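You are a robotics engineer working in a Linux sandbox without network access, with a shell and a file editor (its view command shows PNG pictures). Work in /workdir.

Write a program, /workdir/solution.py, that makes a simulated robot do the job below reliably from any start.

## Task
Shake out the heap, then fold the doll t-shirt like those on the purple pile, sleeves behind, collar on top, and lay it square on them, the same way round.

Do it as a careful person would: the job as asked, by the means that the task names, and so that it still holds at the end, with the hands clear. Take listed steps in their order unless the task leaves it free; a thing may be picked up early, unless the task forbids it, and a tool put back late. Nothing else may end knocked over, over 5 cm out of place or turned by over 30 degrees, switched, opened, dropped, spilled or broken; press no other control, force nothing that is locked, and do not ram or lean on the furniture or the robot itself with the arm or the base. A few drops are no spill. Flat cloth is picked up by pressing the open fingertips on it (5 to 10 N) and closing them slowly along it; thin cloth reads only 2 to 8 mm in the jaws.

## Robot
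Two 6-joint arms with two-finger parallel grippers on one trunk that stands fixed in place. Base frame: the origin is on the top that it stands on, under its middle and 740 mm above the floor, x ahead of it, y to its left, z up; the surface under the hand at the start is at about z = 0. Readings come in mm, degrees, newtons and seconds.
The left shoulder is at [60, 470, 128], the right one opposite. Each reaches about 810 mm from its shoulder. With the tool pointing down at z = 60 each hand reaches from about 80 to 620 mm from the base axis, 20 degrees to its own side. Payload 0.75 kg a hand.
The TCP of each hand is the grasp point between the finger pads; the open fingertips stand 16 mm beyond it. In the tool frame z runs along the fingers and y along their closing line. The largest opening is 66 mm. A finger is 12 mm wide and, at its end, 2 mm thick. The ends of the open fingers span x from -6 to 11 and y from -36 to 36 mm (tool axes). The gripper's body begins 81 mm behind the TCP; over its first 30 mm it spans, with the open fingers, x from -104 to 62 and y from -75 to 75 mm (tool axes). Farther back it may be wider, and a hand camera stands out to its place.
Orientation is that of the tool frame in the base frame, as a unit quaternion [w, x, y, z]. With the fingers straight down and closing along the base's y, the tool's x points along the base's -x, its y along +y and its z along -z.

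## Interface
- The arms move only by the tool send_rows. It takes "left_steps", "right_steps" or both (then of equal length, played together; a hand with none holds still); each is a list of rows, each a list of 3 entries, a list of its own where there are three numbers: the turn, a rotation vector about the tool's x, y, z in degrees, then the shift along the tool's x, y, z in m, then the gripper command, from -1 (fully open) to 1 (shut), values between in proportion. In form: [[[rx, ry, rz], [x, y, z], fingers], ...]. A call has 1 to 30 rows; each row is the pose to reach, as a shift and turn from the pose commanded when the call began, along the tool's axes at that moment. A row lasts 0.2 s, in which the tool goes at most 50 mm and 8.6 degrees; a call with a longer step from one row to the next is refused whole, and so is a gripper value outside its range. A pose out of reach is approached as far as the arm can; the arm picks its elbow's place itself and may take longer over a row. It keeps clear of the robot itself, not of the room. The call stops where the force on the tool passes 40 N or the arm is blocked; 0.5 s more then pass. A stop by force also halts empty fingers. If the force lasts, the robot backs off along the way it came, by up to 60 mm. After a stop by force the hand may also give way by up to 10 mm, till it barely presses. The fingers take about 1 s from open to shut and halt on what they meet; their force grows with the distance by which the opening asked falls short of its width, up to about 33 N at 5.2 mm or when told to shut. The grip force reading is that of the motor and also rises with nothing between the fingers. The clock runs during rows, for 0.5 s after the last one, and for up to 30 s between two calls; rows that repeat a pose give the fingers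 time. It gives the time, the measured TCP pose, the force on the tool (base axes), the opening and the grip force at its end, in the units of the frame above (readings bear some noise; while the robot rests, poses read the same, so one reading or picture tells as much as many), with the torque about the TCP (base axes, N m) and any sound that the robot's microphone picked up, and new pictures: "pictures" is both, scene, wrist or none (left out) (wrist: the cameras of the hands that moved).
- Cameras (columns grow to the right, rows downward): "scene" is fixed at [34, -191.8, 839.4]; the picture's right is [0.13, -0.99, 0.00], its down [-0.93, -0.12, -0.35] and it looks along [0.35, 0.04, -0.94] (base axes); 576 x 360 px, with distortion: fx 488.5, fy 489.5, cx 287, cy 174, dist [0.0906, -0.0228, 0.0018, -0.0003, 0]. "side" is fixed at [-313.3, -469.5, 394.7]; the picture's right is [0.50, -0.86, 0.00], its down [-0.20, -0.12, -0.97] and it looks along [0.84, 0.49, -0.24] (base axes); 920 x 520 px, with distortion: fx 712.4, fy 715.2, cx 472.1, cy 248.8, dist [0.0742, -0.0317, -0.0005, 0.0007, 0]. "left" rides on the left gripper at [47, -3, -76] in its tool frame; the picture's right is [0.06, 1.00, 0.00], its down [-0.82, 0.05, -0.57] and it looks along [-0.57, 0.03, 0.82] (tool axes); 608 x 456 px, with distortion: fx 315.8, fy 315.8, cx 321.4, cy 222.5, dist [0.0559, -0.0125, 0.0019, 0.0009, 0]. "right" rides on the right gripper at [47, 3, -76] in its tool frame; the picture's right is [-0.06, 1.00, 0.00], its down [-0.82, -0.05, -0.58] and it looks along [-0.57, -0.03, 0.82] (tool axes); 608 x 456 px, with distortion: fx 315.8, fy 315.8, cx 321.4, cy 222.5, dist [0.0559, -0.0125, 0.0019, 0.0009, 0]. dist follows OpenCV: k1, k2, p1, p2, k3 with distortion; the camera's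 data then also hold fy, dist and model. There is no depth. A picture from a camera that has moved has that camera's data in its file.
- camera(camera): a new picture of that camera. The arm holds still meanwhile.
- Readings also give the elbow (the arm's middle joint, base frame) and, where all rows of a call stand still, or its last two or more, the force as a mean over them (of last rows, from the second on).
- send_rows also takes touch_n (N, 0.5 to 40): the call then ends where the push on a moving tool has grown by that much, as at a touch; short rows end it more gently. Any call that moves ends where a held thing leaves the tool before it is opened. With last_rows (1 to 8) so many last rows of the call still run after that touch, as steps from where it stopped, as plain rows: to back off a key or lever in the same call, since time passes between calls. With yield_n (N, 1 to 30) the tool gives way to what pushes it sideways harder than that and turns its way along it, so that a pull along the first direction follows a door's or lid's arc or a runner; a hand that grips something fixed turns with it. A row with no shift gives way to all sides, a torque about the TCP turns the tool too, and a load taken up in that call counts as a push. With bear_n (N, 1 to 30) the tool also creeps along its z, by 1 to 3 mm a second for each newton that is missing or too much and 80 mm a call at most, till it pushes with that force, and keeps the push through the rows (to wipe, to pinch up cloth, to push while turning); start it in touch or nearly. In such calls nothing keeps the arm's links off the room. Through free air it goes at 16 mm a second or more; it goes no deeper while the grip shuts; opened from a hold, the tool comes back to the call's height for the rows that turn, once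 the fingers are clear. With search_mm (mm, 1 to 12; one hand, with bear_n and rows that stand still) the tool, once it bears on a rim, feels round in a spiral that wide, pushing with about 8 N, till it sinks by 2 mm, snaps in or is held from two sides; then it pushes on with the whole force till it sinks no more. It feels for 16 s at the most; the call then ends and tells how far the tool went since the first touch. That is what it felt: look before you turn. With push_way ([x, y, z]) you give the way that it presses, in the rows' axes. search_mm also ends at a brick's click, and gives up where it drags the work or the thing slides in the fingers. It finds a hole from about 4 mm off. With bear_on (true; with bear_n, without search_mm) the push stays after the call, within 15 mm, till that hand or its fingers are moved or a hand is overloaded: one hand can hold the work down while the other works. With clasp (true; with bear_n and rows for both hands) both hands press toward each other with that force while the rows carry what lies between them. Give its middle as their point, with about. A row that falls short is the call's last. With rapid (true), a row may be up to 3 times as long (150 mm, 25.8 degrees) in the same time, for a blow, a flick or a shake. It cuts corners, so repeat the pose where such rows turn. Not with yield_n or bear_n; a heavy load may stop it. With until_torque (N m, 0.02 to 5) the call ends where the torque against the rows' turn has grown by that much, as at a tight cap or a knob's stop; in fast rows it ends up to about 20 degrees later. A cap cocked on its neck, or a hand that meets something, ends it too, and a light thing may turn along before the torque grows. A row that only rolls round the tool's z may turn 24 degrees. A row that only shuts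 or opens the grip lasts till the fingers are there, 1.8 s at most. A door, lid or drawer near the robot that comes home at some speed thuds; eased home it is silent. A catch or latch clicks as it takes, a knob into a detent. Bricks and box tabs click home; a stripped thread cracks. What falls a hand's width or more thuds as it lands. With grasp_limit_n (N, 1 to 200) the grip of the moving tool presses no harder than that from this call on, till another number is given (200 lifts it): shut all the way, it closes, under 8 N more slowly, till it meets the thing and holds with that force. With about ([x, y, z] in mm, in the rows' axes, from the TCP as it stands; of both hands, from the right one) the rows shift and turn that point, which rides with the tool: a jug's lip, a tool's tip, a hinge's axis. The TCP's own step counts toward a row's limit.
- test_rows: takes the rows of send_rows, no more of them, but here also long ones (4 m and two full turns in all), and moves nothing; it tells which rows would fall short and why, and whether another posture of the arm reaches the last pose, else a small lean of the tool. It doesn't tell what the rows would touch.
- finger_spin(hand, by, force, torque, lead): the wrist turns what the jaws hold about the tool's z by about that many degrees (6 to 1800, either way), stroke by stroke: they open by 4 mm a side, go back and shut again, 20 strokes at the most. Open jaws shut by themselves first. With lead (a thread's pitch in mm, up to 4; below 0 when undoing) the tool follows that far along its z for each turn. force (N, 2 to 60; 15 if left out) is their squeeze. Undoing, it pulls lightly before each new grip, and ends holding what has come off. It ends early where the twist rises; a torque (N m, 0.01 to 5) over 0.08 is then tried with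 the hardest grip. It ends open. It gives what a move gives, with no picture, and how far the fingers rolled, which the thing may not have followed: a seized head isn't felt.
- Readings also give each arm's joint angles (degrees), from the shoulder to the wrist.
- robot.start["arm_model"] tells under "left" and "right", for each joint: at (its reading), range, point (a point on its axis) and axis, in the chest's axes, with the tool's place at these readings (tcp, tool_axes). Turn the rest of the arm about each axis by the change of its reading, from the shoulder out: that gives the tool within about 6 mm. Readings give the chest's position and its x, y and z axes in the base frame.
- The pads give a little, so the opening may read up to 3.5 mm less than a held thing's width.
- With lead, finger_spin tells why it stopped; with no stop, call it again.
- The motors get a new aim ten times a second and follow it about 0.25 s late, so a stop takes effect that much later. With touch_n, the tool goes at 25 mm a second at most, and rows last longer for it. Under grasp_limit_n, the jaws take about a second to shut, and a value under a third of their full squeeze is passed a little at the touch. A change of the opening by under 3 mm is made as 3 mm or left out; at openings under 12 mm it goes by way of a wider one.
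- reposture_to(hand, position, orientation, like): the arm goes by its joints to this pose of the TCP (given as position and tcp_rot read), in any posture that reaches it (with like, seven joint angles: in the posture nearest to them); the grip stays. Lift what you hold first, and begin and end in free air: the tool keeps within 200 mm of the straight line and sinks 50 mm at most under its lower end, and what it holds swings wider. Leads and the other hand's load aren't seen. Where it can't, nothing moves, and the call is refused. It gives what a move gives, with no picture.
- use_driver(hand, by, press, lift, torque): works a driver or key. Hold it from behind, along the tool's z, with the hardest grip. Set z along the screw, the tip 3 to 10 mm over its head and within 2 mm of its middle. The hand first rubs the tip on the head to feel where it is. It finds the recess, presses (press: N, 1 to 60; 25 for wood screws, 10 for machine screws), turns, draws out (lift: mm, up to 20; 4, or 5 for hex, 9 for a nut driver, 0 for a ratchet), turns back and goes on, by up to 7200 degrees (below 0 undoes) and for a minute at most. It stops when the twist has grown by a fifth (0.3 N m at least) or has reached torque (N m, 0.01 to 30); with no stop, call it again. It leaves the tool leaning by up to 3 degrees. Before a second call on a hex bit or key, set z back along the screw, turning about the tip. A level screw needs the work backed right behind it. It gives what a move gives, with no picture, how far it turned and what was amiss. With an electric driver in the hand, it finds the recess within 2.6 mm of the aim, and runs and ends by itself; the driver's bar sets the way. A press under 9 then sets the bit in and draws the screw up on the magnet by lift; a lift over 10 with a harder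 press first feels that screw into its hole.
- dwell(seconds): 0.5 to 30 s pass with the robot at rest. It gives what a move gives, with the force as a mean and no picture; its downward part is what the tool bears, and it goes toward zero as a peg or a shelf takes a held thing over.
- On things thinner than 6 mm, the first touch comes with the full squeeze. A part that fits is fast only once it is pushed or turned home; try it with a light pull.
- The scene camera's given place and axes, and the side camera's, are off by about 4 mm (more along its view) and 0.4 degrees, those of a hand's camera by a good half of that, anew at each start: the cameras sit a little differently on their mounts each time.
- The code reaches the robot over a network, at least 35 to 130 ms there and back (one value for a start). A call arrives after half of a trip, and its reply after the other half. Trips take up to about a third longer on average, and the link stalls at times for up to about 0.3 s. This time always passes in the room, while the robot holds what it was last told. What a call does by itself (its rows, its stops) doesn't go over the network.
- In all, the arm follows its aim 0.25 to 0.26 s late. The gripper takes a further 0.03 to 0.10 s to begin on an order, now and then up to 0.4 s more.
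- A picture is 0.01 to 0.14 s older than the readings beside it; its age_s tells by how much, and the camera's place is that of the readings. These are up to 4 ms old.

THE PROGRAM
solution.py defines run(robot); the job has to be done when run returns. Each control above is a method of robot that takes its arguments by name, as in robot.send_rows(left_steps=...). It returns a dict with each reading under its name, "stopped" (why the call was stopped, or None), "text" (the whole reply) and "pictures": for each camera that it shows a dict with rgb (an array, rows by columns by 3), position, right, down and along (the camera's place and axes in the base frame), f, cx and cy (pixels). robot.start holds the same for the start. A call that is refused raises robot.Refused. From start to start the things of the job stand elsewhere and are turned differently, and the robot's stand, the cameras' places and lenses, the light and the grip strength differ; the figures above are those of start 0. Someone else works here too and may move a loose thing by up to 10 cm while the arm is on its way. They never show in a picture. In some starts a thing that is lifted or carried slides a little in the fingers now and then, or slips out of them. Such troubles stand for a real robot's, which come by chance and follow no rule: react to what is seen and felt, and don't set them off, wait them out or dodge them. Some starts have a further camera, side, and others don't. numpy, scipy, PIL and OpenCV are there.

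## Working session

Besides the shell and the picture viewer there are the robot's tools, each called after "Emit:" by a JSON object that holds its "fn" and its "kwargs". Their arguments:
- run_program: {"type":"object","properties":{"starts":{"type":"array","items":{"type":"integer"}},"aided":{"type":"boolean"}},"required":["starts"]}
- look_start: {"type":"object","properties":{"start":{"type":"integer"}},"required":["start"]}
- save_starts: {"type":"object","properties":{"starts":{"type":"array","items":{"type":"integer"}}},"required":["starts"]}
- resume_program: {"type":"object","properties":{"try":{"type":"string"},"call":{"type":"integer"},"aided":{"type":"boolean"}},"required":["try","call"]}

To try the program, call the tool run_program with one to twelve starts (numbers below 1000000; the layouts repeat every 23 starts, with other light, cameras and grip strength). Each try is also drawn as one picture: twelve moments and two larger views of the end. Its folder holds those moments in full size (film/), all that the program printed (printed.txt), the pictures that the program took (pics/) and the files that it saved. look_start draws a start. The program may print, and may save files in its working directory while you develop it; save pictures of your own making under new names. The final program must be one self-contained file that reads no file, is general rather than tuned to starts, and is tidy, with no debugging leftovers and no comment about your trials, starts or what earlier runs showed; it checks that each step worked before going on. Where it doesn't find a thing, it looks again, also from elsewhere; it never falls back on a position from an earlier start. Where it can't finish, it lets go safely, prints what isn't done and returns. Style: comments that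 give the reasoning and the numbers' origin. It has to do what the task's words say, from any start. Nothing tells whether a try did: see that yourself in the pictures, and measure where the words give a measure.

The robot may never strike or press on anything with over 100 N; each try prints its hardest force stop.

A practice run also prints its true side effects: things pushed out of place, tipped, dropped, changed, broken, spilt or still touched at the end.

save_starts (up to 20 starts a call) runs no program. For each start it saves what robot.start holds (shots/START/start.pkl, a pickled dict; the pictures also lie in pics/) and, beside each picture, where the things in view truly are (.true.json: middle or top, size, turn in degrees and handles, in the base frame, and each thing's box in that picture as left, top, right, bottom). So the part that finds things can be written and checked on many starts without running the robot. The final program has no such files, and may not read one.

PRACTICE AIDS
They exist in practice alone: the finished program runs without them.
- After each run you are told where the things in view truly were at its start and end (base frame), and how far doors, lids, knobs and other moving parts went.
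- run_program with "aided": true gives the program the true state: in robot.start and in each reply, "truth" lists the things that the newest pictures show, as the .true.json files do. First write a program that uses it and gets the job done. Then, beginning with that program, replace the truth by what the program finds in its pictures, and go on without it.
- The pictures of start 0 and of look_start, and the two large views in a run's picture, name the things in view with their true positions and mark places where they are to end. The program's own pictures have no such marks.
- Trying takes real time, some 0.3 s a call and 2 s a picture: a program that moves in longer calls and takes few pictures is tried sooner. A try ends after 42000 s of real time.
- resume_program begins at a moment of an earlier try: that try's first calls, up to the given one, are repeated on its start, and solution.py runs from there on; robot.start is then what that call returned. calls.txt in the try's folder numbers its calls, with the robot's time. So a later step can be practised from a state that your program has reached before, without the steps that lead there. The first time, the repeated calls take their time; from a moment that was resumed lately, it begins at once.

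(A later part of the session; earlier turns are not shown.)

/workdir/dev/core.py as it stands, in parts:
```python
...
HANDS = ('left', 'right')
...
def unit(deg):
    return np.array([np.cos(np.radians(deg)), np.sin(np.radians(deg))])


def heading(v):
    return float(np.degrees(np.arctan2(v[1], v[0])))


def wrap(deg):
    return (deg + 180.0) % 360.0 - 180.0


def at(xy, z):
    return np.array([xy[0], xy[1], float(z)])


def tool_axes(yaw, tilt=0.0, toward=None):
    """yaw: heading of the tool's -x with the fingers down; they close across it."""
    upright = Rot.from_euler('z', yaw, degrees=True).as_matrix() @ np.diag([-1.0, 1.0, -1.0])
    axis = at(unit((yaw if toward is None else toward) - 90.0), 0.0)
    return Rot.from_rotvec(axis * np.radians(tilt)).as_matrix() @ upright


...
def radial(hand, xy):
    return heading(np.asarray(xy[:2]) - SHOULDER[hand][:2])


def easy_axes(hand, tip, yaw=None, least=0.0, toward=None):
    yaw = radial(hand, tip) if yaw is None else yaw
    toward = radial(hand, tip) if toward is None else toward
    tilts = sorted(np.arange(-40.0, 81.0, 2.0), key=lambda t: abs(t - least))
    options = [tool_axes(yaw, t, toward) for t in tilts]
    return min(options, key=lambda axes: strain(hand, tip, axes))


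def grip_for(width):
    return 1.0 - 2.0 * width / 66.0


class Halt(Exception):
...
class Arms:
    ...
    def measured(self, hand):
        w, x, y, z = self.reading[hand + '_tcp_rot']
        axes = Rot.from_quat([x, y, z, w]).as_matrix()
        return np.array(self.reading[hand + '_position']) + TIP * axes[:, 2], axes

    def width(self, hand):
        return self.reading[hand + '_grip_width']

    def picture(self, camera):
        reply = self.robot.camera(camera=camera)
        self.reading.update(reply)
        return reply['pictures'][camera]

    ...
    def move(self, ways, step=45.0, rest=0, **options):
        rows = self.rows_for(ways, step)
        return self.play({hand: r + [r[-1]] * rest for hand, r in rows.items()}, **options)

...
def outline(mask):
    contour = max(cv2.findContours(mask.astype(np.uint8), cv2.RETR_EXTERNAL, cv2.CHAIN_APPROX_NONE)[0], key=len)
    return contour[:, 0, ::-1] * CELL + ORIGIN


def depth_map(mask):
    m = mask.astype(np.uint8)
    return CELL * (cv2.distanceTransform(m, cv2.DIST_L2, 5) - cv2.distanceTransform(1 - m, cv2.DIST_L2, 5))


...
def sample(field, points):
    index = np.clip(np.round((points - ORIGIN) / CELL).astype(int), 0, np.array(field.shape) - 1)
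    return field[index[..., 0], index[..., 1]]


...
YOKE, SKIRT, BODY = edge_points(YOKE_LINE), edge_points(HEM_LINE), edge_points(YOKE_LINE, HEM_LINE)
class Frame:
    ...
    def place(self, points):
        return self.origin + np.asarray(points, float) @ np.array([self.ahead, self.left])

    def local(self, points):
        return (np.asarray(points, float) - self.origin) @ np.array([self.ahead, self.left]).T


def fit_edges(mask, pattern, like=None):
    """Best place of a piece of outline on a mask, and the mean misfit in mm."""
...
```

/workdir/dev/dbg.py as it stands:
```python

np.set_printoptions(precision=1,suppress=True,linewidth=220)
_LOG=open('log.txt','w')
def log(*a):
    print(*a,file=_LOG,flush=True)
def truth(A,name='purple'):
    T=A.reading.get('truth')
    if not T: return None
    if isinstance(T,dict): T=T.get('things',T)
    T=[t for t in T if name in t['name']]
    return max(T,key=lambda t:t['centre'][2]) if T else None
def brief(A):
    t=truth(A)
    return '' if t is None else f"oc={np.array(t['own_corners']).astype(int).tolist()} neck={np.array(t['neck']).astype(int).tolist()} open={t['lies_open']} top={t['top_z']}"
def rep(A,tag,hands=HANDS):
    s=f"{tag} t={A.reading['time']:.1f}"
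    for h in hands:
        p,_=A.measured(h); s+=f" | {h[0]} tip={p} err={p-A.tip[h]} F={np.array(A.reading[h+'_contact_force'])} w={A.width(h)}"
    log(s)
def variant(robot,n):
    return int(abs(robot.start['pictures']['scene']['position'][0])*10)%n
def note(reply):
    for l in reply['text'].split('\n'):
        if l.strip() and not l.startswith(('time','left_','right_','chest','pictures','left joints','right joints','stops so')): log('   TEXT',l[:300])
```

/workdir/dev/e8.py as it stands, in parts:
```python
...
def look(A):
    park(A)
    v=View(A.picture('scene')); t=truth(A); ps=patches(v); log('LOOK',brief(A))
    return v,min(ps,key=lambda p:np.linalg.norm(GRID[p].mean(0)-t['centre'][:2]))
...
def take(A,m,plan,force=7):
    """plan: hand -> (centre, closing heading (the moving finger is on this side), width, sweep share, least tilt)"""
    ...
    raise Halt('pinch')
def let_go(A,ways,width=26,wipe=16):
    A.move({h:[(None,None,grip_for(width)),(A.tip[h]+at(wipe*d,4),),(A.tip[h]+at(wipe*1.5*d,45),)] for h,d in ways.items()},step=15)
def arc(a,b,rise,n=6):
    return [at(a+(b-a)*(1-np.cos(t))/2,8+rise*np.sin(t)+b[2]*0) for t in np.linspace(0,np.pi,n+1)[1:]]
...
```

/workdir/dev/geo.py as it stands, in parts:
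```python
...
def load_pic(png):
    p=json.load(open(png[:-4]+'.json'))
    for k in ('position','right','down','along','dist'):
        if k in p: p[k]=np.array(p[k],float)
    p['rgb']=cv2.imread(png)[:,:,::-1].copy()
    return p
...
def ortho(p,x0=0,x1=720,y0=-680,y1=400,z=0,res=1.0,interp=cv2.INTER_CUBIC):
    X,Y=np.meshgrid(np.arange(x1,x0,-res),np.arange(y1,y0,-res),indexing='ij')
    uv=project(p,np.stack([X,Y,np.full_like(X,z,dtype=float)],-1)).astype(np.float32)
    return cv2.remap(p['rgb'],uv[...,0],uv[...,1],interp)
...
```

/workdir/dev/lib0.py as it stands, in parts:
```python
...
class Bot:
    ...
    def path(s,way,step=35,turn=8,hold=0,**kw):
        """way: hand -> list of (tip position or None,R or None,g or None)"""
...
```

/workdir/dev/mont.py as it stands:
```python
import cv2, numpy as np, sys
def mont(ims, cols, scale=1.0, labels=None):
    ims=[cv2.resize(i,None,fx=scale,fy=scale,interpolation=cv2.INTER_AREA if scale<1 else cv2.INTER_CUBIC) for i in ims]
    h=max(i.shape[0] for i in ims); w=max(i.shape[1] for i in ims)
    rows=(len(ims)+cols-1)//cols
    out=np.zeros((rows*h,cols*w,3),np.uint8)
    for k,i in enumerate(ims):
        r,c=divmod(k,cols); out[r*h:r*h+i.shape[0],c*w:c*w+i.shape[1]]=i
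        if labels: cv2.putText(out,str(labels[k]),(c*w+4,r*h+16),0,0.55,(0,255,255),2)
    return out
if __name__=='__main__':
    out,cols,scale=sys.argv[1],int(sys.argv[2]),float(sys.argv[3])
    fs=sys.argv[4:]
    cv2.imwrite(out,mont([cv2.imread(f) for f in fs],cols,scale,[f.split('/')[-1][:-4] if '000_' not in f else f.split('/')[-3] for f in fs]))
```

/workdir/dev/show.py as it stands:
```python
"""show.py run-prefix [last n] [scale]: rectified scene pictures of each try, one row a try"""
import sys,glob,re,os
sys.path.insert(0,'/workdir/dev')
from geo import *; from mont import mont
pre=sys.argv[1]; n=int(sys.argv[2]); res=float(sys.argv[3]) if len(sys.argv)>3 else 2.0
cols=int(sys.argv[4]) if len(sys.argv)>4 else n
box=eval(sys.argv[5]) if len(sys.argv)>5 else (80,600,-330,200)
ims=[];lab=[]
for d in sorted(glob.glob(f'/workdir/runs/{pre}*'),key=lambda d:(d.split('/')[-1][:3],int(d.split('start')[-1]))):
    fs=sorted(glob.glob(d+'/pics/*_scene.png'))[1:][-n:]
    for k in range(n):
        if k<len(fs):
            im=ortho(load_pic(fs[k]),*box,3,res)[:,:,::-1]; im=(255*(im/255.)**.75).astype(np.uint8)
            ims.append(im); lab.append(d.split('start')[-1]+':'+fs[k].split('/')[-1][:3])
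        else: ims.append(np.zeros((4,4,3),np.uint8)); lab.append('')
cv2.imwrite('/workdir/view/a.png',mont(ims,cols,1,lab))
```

```bash
cd /workdir; cut -c1-210 runs/012_start19/log.txt; python3 dev/show.py 012 7 1.5 4 "(90,520,-300,200)"
```

```text
STRAIN right [ 232.4 -289.1  153.8] [ 0.1  0.1 -1. ] 14.702249737881402
LOOK oc=[[460, 81, 2], [457, -172, 12], [239, -168, 12], [208, 140, 1]] neck=[130, -59, 2] open=0.92 top=25.0
body [124.  -33.6] -180.0 2.38217078977161
left tip [ -96.  -187.6]
right tip [-132.   166.4]
left [212.6 127.3] (np.float64(-289.70380291794595), 44, 1, 0) [ 0.  0. -1.]
right [ 239.1 -186. ] (np.float64(-39.65982697541716), 44, 1, 0) [ 0.  0. -1.]
hover t=65.0 | l tip=[213.8 129.5  39.2] err=[ 2.4 -0.5  4.2] F=[ 0.4 -0.7  3.4] w=44.1 | r tip=[ 237.7 -184.7   39.2] err=[0.2 3.8 4.2] F=[1.2 0.  4.7] w=44.1
left offset [ -4. -14.] 0.9538001418113708
right offset [  2. -16.] 0.9778653979301453
down t=65.9 | l tip=[207.5 120.4   9.8] err=[ 0.1  4.3 -0.2] F=[-3.1  8.2  0.9] w=44.1 | r tip=[ 239.  -198.7   13.8] err=[-0.5  5.8  3.8] F=[0.4 2.2 4.8] w=44.1
pinch t=69.5 | l tip=[206.3  96.7   3.1] err=[6.4 1.4 7. ] F=[-2.5 10.4 10.8] w=5.2 | r tip=[ 228.5 -188.     3. ] err=[5.9 2.4 7. ] F=[ 0.7 -3.4 11.6] w=4.2
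left flip [ -86.3 -144.3] 66.31005638468324
flipped t=72.5 | l tip=[210.  -32.1  16.4] err=[3.7 3.8 1.3] F=[-2.6 14.5  2.3] w=3.1
right flip [-102.4  138.1] 60.078074860967064
flipped t=78.4 | r tip=[226.7 -69.   15.5] err=[-1.8 -1.5  0.5] F=[-3.1 -9.3  1.3] w=4.2
   TEXT right hand out of reach, approached as far as the arm can: row 3 (row 3: the arm would meet the other arm; short by 7.0 mm and 0.0 degrees)
   TEXT the right wrist leant on something, up to 12 N
   TEXT right hand out of reach, approached as far as the arm can: row 1 (row 1: the arm would meet the other arm; short by 19.0 mm and 0.0 degrees)
   TEXT the right wrist leant on something, up to 11 N
LOOK oc=[[465, 38, 14], [410, -176, 11], [255, -57, 17], [227, -78, 9]] neck=[132, -60, 2] open=0.54 top=42.0
left corner [-338.   -95.6]
right corner [-288.   128.4]
left [448.  48.] (np.float64(-270.0), 40, 1, 0) [ 0.  0. -1.]
right [ 392. -149.] (np.float64(0.0), 42, 1, 20) [ 0.   0.3 -0.9]
STRAIN left [448.  48. 110.] [ 0.  0. -1.] 21.491549817472674
   TEXT left hand out of reach, approached as far as the arm can: row 1 (row 1: the arm would meet the other arm; short by 23.0 mm and 1.0 degrees)
   TEXT right hand out of reach, approached as far as the arm can: row 1 (row 1: the arm would meet the other arm; short by 14.0 mm and 4.0 degrees)
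   TEXT the right wrist leant on something, up to 10 N
   TEXT stopped in row 1 (left hand): the arm was blocked (hand on the other arm); the commanded pose is now the measured one
STOP stopped in row 1 (left hand): the arm was blocked (hand on the other arm); the commanded pose is now the measured one
hover t=81.9 | l tip=[214.6  54.6 105. ] err=[0. 0. 0.] F=[-0.4  2.3  0.2] w=40.2 | r tip=[233.8 -63.5  17.5] err=[0. 0. 0.] F=[-0.3 -3.7 -0.5] w=42.0
```

View /workdir/view/a.png

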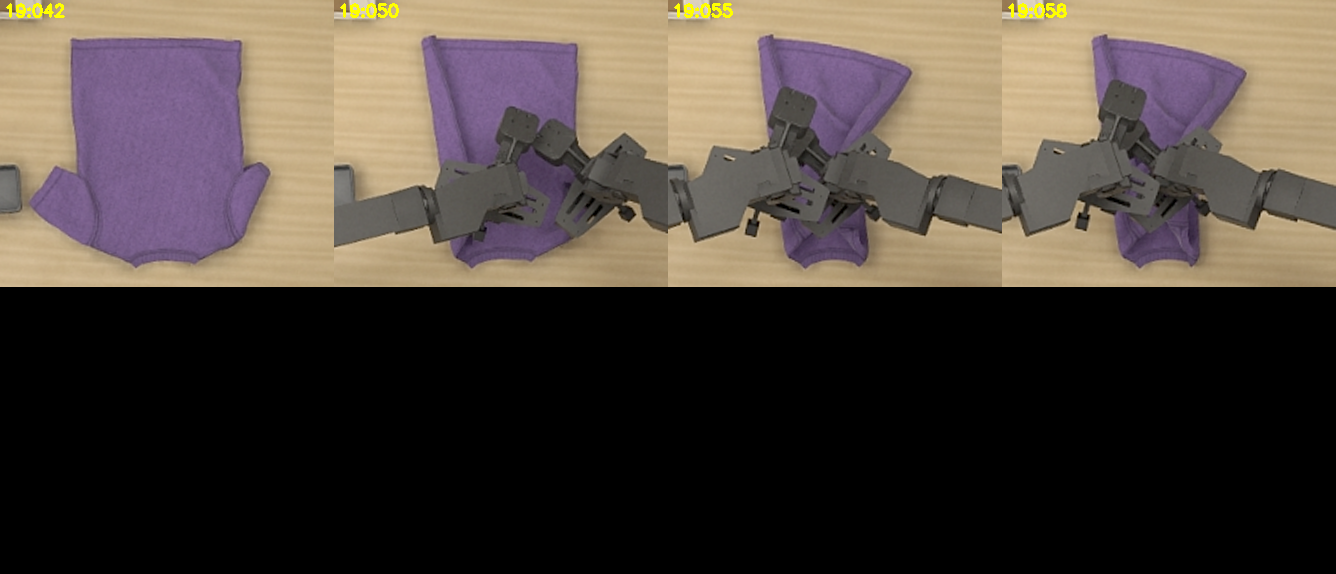

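```bash
cd /workdir
python3 - <<'E'
s=open('dev/e8.py').read()
head=s[:s.index("def arc(")]
head=head.replace('''def let_go(A,ways,width=26,wipe=16):
    A.move({h:[(None,None,grip_for(width)),(A.tip[h]+at(wipe*d,4),),(A.tip[h]+at(wipe*1.5*d,45),)] for h,d in ways.items()},step=15)''','''def let_go(A,ways,width=26,wipe=16):
    A.move({h:[(None,None,grip_for(width)),(None,),(A.tip[h]+at(wipe*d,2),),(A.tip[h]+at((wipe+12)*d,40),)] for h,d in ways.items()},step=15)''')
open('dev/e9.py','w').write(head+'''
def grasp_spot(mask,end,closing,width,need=32):
    D=depth_map(mask)
    C=end+np.stack(np.meshgrid(*[np.arange(-44,45,2.)]*2),-1).reshape(-1,2)
    u,w=unit(closing),unit(closing+90)
    line=np.linspace(-width/2,width/2,11)[:,None]*u; lack=0
    for s in (-11,0,11):
        d=sample(D,C[:,None]+line+s*w)
        lack=lack+np.maximum(0,need-(d>0).mean(1)*width)
    return C[(np.linalg.norm(C-end,axis=1)+2*lack).argmin()]
def swing(A,ends,rise,end_z,tilt={},n=8):
    W={}
    for h,e in ends.items():
        p=A.measured(h)[0]; d=np.linalg.norm(e-p[:2])/2
        W[h]=[(at(p[:2]+(e-p[:2])*(1-np.cos(t))/2,p[2]+(rise*d+5)*np.sin(t)+end_z*t/np.pi),) for t in np.linspace(0,np.pi,n+1)[1:]]
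    ok=A.move(W,step=30); rep(A,'swung')
    if not ok or min(A.width(h) for h in ends)<.5: raise Halt('lost')
def side_fold(A,m,f,near):
    far=[h for h in HANDS if h!=near][0]
    s=(1 if f.left[1]>0 else -1)*(1 if near=='left' else -1)
    o=f.local(outline(m))
    q=o[(o[:,0]>-190)]; q=q[np.argmax(s*q[:,1])]; c=o[np.argmax(s*o[:,1]-o[:,0])]; log('tip',q,'corner',c)
    cl=radial(far,f.place(q))+90
    plan={far:(grasp_spot(m,f.place(q),cl,44),cl,44,0,10),near:(f.place(c+[19,-s*13]),f.angle+180,44,1,10)}
    S=take(A,m,plan); E={}
    for h,half in ((far,88),(near,80)):
        g=f.local(A.measured(h)[0][:2]-S[h]); E[h]=f.place([g[0],2*s*half-g[1]])+S[h]; log(h,'from',g)
    swing(A,E,.75,12); A.picture('side')
    let_go(A,{h:-s*f.left for h in HANDS})
def half_fold(A,m,f):
    o=f.local(outline(m)); L=1 if f.left[1]>0 else -1; plan={}
    for h,s in (('left',L),('right',-L)):
        c=o[np.argmax(s*o[:,1]-o[:,0])]; log(h,'corner',c)
        plan[h]=(f.place([c[0]+19,s*max(52,abs(c[1])-22)]),f.angle+180,44,1,38)
    S=take(A,m,plan); E={}
    for h in HANDS:
        g=f.local(A.measured(h)[0][:2]-S[h]); E[h]=f.place([-2*180-g[0],g[1]])+S[h]; log(h,'from',g)
    swing(A,E,.7,22,n=10); A.picture('side')
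    let_go(A,{h:f.ahead for h in HANDS},wipe=30)
def transfer(A,m,f,pile):
    o=f.local(outline(m)); mid=(o[:,1].max()+o[:,1].min())/2
    v=o[np.abs(o[:,1]-mid)<30][:,0].min(); log('packet',o.min(0),o.max(0),v,mid)
    h='right'
    S=take(A,m,{h:(f.place([v+8,mid]),f.angle+180,40,1,0)})
    yaw=heading(A.axes[h][:,1])-90
    p=A.tip[h]; end=p[:2]+70*f.ahead
    A.move({h:[(at(p[:2]+10*f.ahead,80),),(at(end,170),),(at(end,235),)]},step=25,rest=2); rep(A,'hung',[h]); A.picture('side'); A.picture('scene')
    yaw2=yaw+wrap(pile.angle-f.angle-180)
    W=[]
    for v,z in ((125,235),(120,195),(50,130),(-20,85),(-68,58)):
        q=at(pile.place([v,0]),z); W.append((q,easy_axes(h,q,yaw2,0)))
    log([(w[0],w[1][:,2]) for w in W])
    A.move({h:W[:1]},step=30,rest=3); A.picture('side')
    A.move({h:W[1:3]},step=20); A.picture('side')
    A.move({h:W[3:]},step=20); rep(A,'laid',[h]); A.picture('side'); A.picture('right')
    let_go(A,{h:-pile.ahead},36,14)
    q=at(pile.place([-40,0]),200); A.move({h:[(at(A.tip[h][:2]+[30,0],120),),(np.array([330,-200,200.]),tool_axes(45))],'left':[(None,)]}); A.picture('scene'); A.picture('side'); log(brief(A))
def run(robot):
    A=Arms(robot)
    try:
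        A.move({'right':[(np.array([330,-300,200.]),tool_axes(30,0))]})
        v,m=look(A); t=truth(A,'folded'); pile=Frame(t['centre'][:2],t['yaw']+90)
        f,c=fit_edges(m,BODY); log('body',f.origin,f.angle,c)
        for near in HANDS:
            side_fold(A,m,f,near)
            v,m=look(A)
        half_fold(A,m,f)
        v,m=look(A)
        transfer(A,m,f,pile)
    except Halt as e: print('halt',e)
''')
E
cat dev/core.py dev/dbg.py dev/e9.py > solution.py
```

```text
(no output)
```

Emit:
{"fn": "resume_program", "kwargs": {"try": "010_start19", "call": 28, "aided": true}}

```text
start 19: the program ran to its end; ended at 80 s after 14 calls; force stops 0; side effects: doll tee is still touched; picture: runs/013_start19/film.png
truly, at the start (base frame, mm): purple doll t-shirt middle [358.0, -210.0, 21.0], its own corners (two of the hem, then the upper outer ends) [[308.0, -297.0, 2.0], [356.0, -275.0, 21.0], [462.0, -276.0, 3.0], [309.0, -123.0, 1.0]], the middle of its top edge [448.0, -227.0, 8.0], 27% lying open; blue eye middle [314.0, 353.0, 64.0], turned -90.0 degrees; blue eye middle [314.0, 317.0, 64.0], turned -90.0 degrees; leaflet middle [589.0, 335.0, 133.0], turned -90.0 degrees; scrap tray middle [235.0, 200.0, 11.0], turned -86.0 degrees; folded doll t-shirt middle [444.0, -480.0, 30.0], turned -62.0 degrees; folded doll t-shirt middle [449.0, -470.0, 10.0], turned -65.0 degrees
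truly, at the end (base frame, mm): purple doll t-shirt middle [240.0, -92.0, 7.0], its own corners (two of the hem, then the upper outer ends) [[385.0, -3.0, 25.0], [418.0, -178.0, 12.0], [202.0, -191.0, 12.0], [157.0, -52.0, 18.0]], the middle of its top edge [87.0, -88.0, 2.0], 66% lying open; scrap tray middle [235.0, 200.0, 11.0], turned -86.0 degrees; blue eye middle [314.0, 317.0, 64.0], turned -90.0 degrees; blue eye middle [314.0, 353.0, 64.0], turned -90.0 degrees
halt blocked
```

```bash
cd /workdir; grep -v -E "^(down|hover)" runs/013_start19/log.txt | cut -c1-170; python3 dev/show.py 013 6 1.5 3 "(90,560,-600,200)"
```

```text
STRAIN right [ 232.4 -289.1  153.8] [ 0.1  0.1 -1. ] 14.702249737881402
LOOK oc=[[460, 81, 2], [457, -172, 12], [239, -168, 12], [208, 140, 1]] neck=[130, -59, 2] open=0.92 top=25.0
body [124.  -33.6] -180.0 2.38217078977161
tip [ -96.  -187.6] corner [-334.  -125.6]
right [216. 134.] (165.6186054089094, 44, 0, 10) [ 0.1  0.2 -1. ]
left [439.  79.] (np.float64(0.0), 44, 1, 10) [ 0.  -0.2 -1. ]
right offset [  2. -14.] 0.9419460296630859
left offset [ -0. -16.] 0.967332661151886
pinch t=70.7 | l tip=[423.6  63.6   5.4] err=[ 8.7 -1.5  7. ] F=[10.5 -9.4 10.3] w=4.5 | r tip=[224.1 120.6   2.1] err=[6.8 3.6 7. ] F=[-1.3 -7.3  9.2] w=4.2
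right from [ -98.1 -168.2]
left from [-299.6 -113.2]
swung t=73.6 | l tip=[423.2   0.3  13.8] err=[-0.4  3.1 -3.6] F=[-10.6  14.6   0.7] w=4.2 | r tip=[221.8 -36.1   9.8] err=[-2.3  3.8 -4.3] F=[1.7 5.5 1.6] w=3.8
STRAIN left [423.6 -30.8  57.4] [ 0.  -0.2 -1. ] 20.838451773113775
STRAIN left [423.6 -30.8  80. ] [ 0.  -0.2 -1. ] 26.53807269995059
   TEXT left hand out of reach, approached as far as the arm can: row 1 (row 1: the arm is stretched; short by 23.0 mm and 0.0 degrees)
LOOK oc=[[442, -6, 25], [458, -182, 12], [241, -176, 12], [213, -39, 26]] neck=[133, -68, 2] open=0.65 top=34.0
tip [-162.   138.4] corner [-334.   134.4]
left [ 298. -158.] (19.393339011690898, 44, 0, 10) [ 0.1 -0.4 -0.9]
right [ 439. -155.] (np.float64(0.0), 44, 1, 10) [ 0.   0.2 -1. ]
   TEXT right hand out of reach, approached as far as the arm can: row 7 (row 7: the arm would meet the robot's body; short by 11.0 mm and 3.0 degrees)
   TEXT stopped in row 8 (right hand): the arm was blocked (arm near the robot's body); the commanded pose is now the measured one
STOP stopped in row 8 (right hand): the arm was blocked (arm near the robot's body); the commanded pose is now the measured one
```

View /workdir/view/a.png

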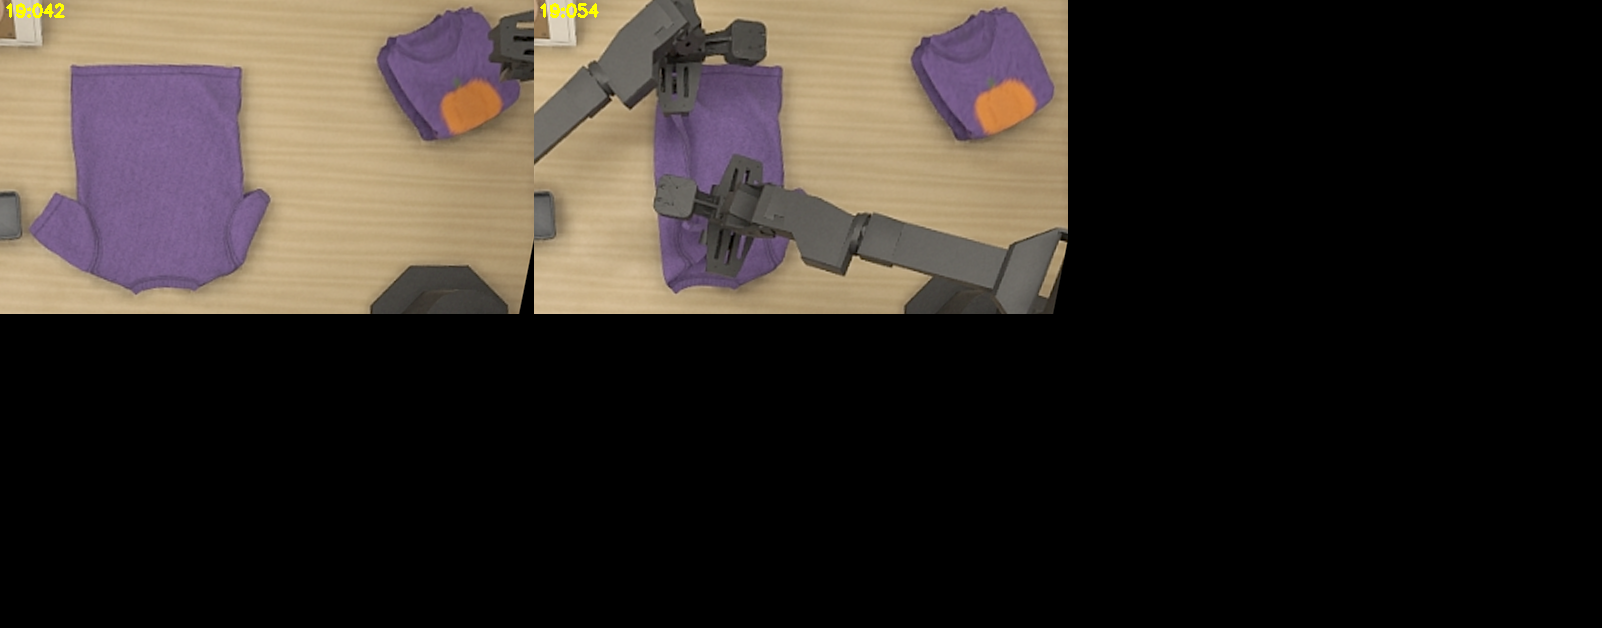

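```bash
cd /workdir && ls runs/013_start19/pics runs/013_start19/film | tr '\n' ' '; python3 -c "
import glob,sys; sys.path.insert(0,'dev')
from mont import *
f=sorted(glob.glob('runs/013_start19/pics/*_side.png'))[-1]
a=cv2.imread(f); print(a.shape)
b=cv2.imread(sorted(glob.glob('runs/013_start19/pics/*_scene.png'))[-1])
ims=[a[200:460,300:760],cv2.resize(b[90:300,100:400],None,fx=1.25,fy=1.25)]
ims=[(255*(i/255.)**.6).astype(np.uint8) for i in ims]
cv2.imwrite('view/a.png',mont(ims,2,1.6))"
```

```text
runs/013_start19/film: 00_58s.png 01_58s.png 02_58s.png 03_62s.png 04_62s.png 05_71s.png 06_71s.png 07_77s.png 08_77s.png 09_78s.png 10_78s.png 11_80s.png  runs/013_start19/pics: 039_scene.json 039_scene.png 042_scene.json 042_scene.png 044_right.json 044_right.png 045_left.json 045_left.png 050_side.json 050_side.png 054_scene.json 054_scene.png (520, 920, 3)
```

View /workdir/view/a.png

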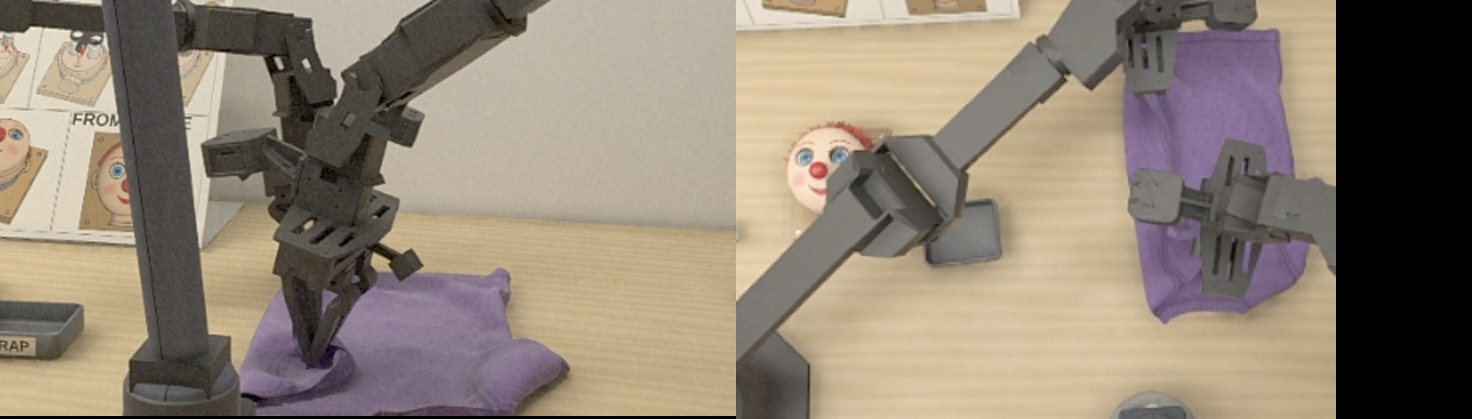

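```bash
cd /workdir
python3 - <<'E'
import pickle,json,numpy as np,glob
s=pickle.load(open('shots/0/start.pkl','rb'))
for h in ('left','right'):
    m=s['arm_model'][h]
    for k,v in m.items(): print(h,k,v if not isinstance(v,list) or not isinstance(v[0],dict) else [(j['at'],j['range'],j['point'],j['axis']) for j in v])
out=[]
for n in range(23):
    T=[]
    for f in glob.glob(f'shots/{n}/pics/*.true.json'): T+=[t for t in json.load(open(f))['things'] if 'folded' in t['name']]
    P=[]
    for t in T:
        a=np.radians(t['yaw']); R=np.array([[np.cos(a),-np.sin(a)],[np.sin(a),np.cos(a)]])
        P+=[np.array(t['centre'][:2])+R@np.array([i*81.5,j*89]) for i in(-1,1) for j in(-1,1)]
    P=np.array(P); k=P[:,1].argmax(); t=max(T,key=lambda t:t['centre'][2])
    out.append(f"{n}:c{t['centre'][:2]} a{t['yaw']+90:.0f} top{P[k].astype(int).tolist()}".replace('.0',''))
print('; '.join(out))
E
```

```text
left at [63.46, 36.67, 0.0, 35.63, 0.02, 108.64, 63.09]
left range [[-175.0, 175.0], [-104.0, 70.0], [0.0, 0.0], [2.0, 178.0], [-175.0, 175.0], [-105.0, 126.0], [-175.0, 175.0]]
left point [[60.0, 470.0, -48.0], [60.0, 470.0, 0.0], [60.0, 470.0, 0.0], [161.4, 267.0, 205.1], [246.6, 96.5, 265.9], [289.1, 11.3, 296.3], [288.3, 12.8, 191.6]]
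left axis [[0.0, 0.0, -1.0], [0.8946, 0.4469, 0.0], [0.0, 0.0, 0.0], [0.8946, 0.4469, 0.0], [-0.4257, 0.8523, -0.304], [0.8947, 0.4468, -0.0003], [0.0077, -0.0147, 0.9999]]
left slides [False, False, False, False, False, False, False]
left tcp [287.7, 14.2, 96.6]
left tool_axes [[-1.0, 0.0057, 0.007], [0.0058, 0.9999, 0.0146], [-0.0069, 0.0147, -0.9999]]
right at [36.1, -10.72, 0.0, 80.51, -0.04, 111.03, 35.98]
right range [[-175.0, 175.0], [-104.0, 70.0], [0.0, 0.0], [2.0, 178.0], [-175.0, 175.0], [-105.0, 126.0], [-175.0, 175.0]]
right point [[60.0, -470.0, -48.0], [60.0, -470.0, 0.0], [60.0, -470.0, 0.0], [62.2, -468.4, 305.9], [213.8, -357.8, 375.0], [289.6, -302.5, 409.6], [288.5, -303.5, 304.8]]
right axis [[0.0, 0.0, 1.0], [-0.5893, 0.8079, 0.0], [0.0, 0.0, 0.0], [-0.5893, 0.8079, 0.0], [0.7582, 0.5529, 0.3456], [-0.5891, 0.8081, -0.0006], [-0.011, -0.0088, -0.9999]]
right slides [False, False, False, False, False, False, False]
right tcp [287.5, -304.3, 209.8]
right tool_axes [[-0.9999, -0.0011, 0.0103], [-0.0012, 1.0, -0.0088], [-0.0102, -0.0088, -0.9999]]
0:c[313, -485] a22 top[374, -365]; 1:c[398, -467] a-22 top[346, -358]; 2:c[263, -432] a6 top[356, -337]; 3:c[301, -444] a8 top[392, -346]; 4:c[339, -481] a-14 top[272, -380]; 5:c[325, -430] a-2 top[251, -340]; 6:c[392, -432] a-15 top[327, -330]; 7:c[437, -415] a38 top[463, -290]; 8:c[375, -488] a-17 top[313, -384]; 9:c[410, -411] a29 top[458, -288]; 10:c[377, -479] a-22 top[325, -370]; 11:c[390, -464] a-21 top[336, -356]; 12:c[347, -470] a11 top[430, -364]; 13:c[430, -455] a25 top[486, -333]; 14:c[405, -473] a-30 top[382, -357]; 15:c[336, -401] a6 top[429, -305]; 16:c[386, -427] a-27 top[357, -313]; 17:c[312, -421] a-8 top[235, -327]; 18:c[418, -426] a10 top[505, -323]; 19:c[444, -480] a28 top[495, -358]; 20:c[371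, -375] a-20 top[315, -267]; 21:c[393, -377] a-19 top[335, -270]; 22:c[307, -406] a24 top[366, -286]
```

```bash
cd /workdir && python3 -c "
import sys,json; sys.path.insert(0,'dev')
from geo import *; from mont import mont
ims=[]
for r,(x,y) in (('010_start4',(315,-150)),('010_start0',(420,-125)),('010_start19',(375,-200))):
    f=sorted(glob.glob(f'runs/{r}/pics/*_scene.png'))[1]
    im=ortho(load_pic(f),x-130,x+130,y-130,y+130,3,0.55)[:,:,::-1]; ims.append((255*(im/255.)**.6).astype(np.uint8))
cv2.imwrite('view/a.png',mont(ims,3,1))"
```

```text
(no output)
```

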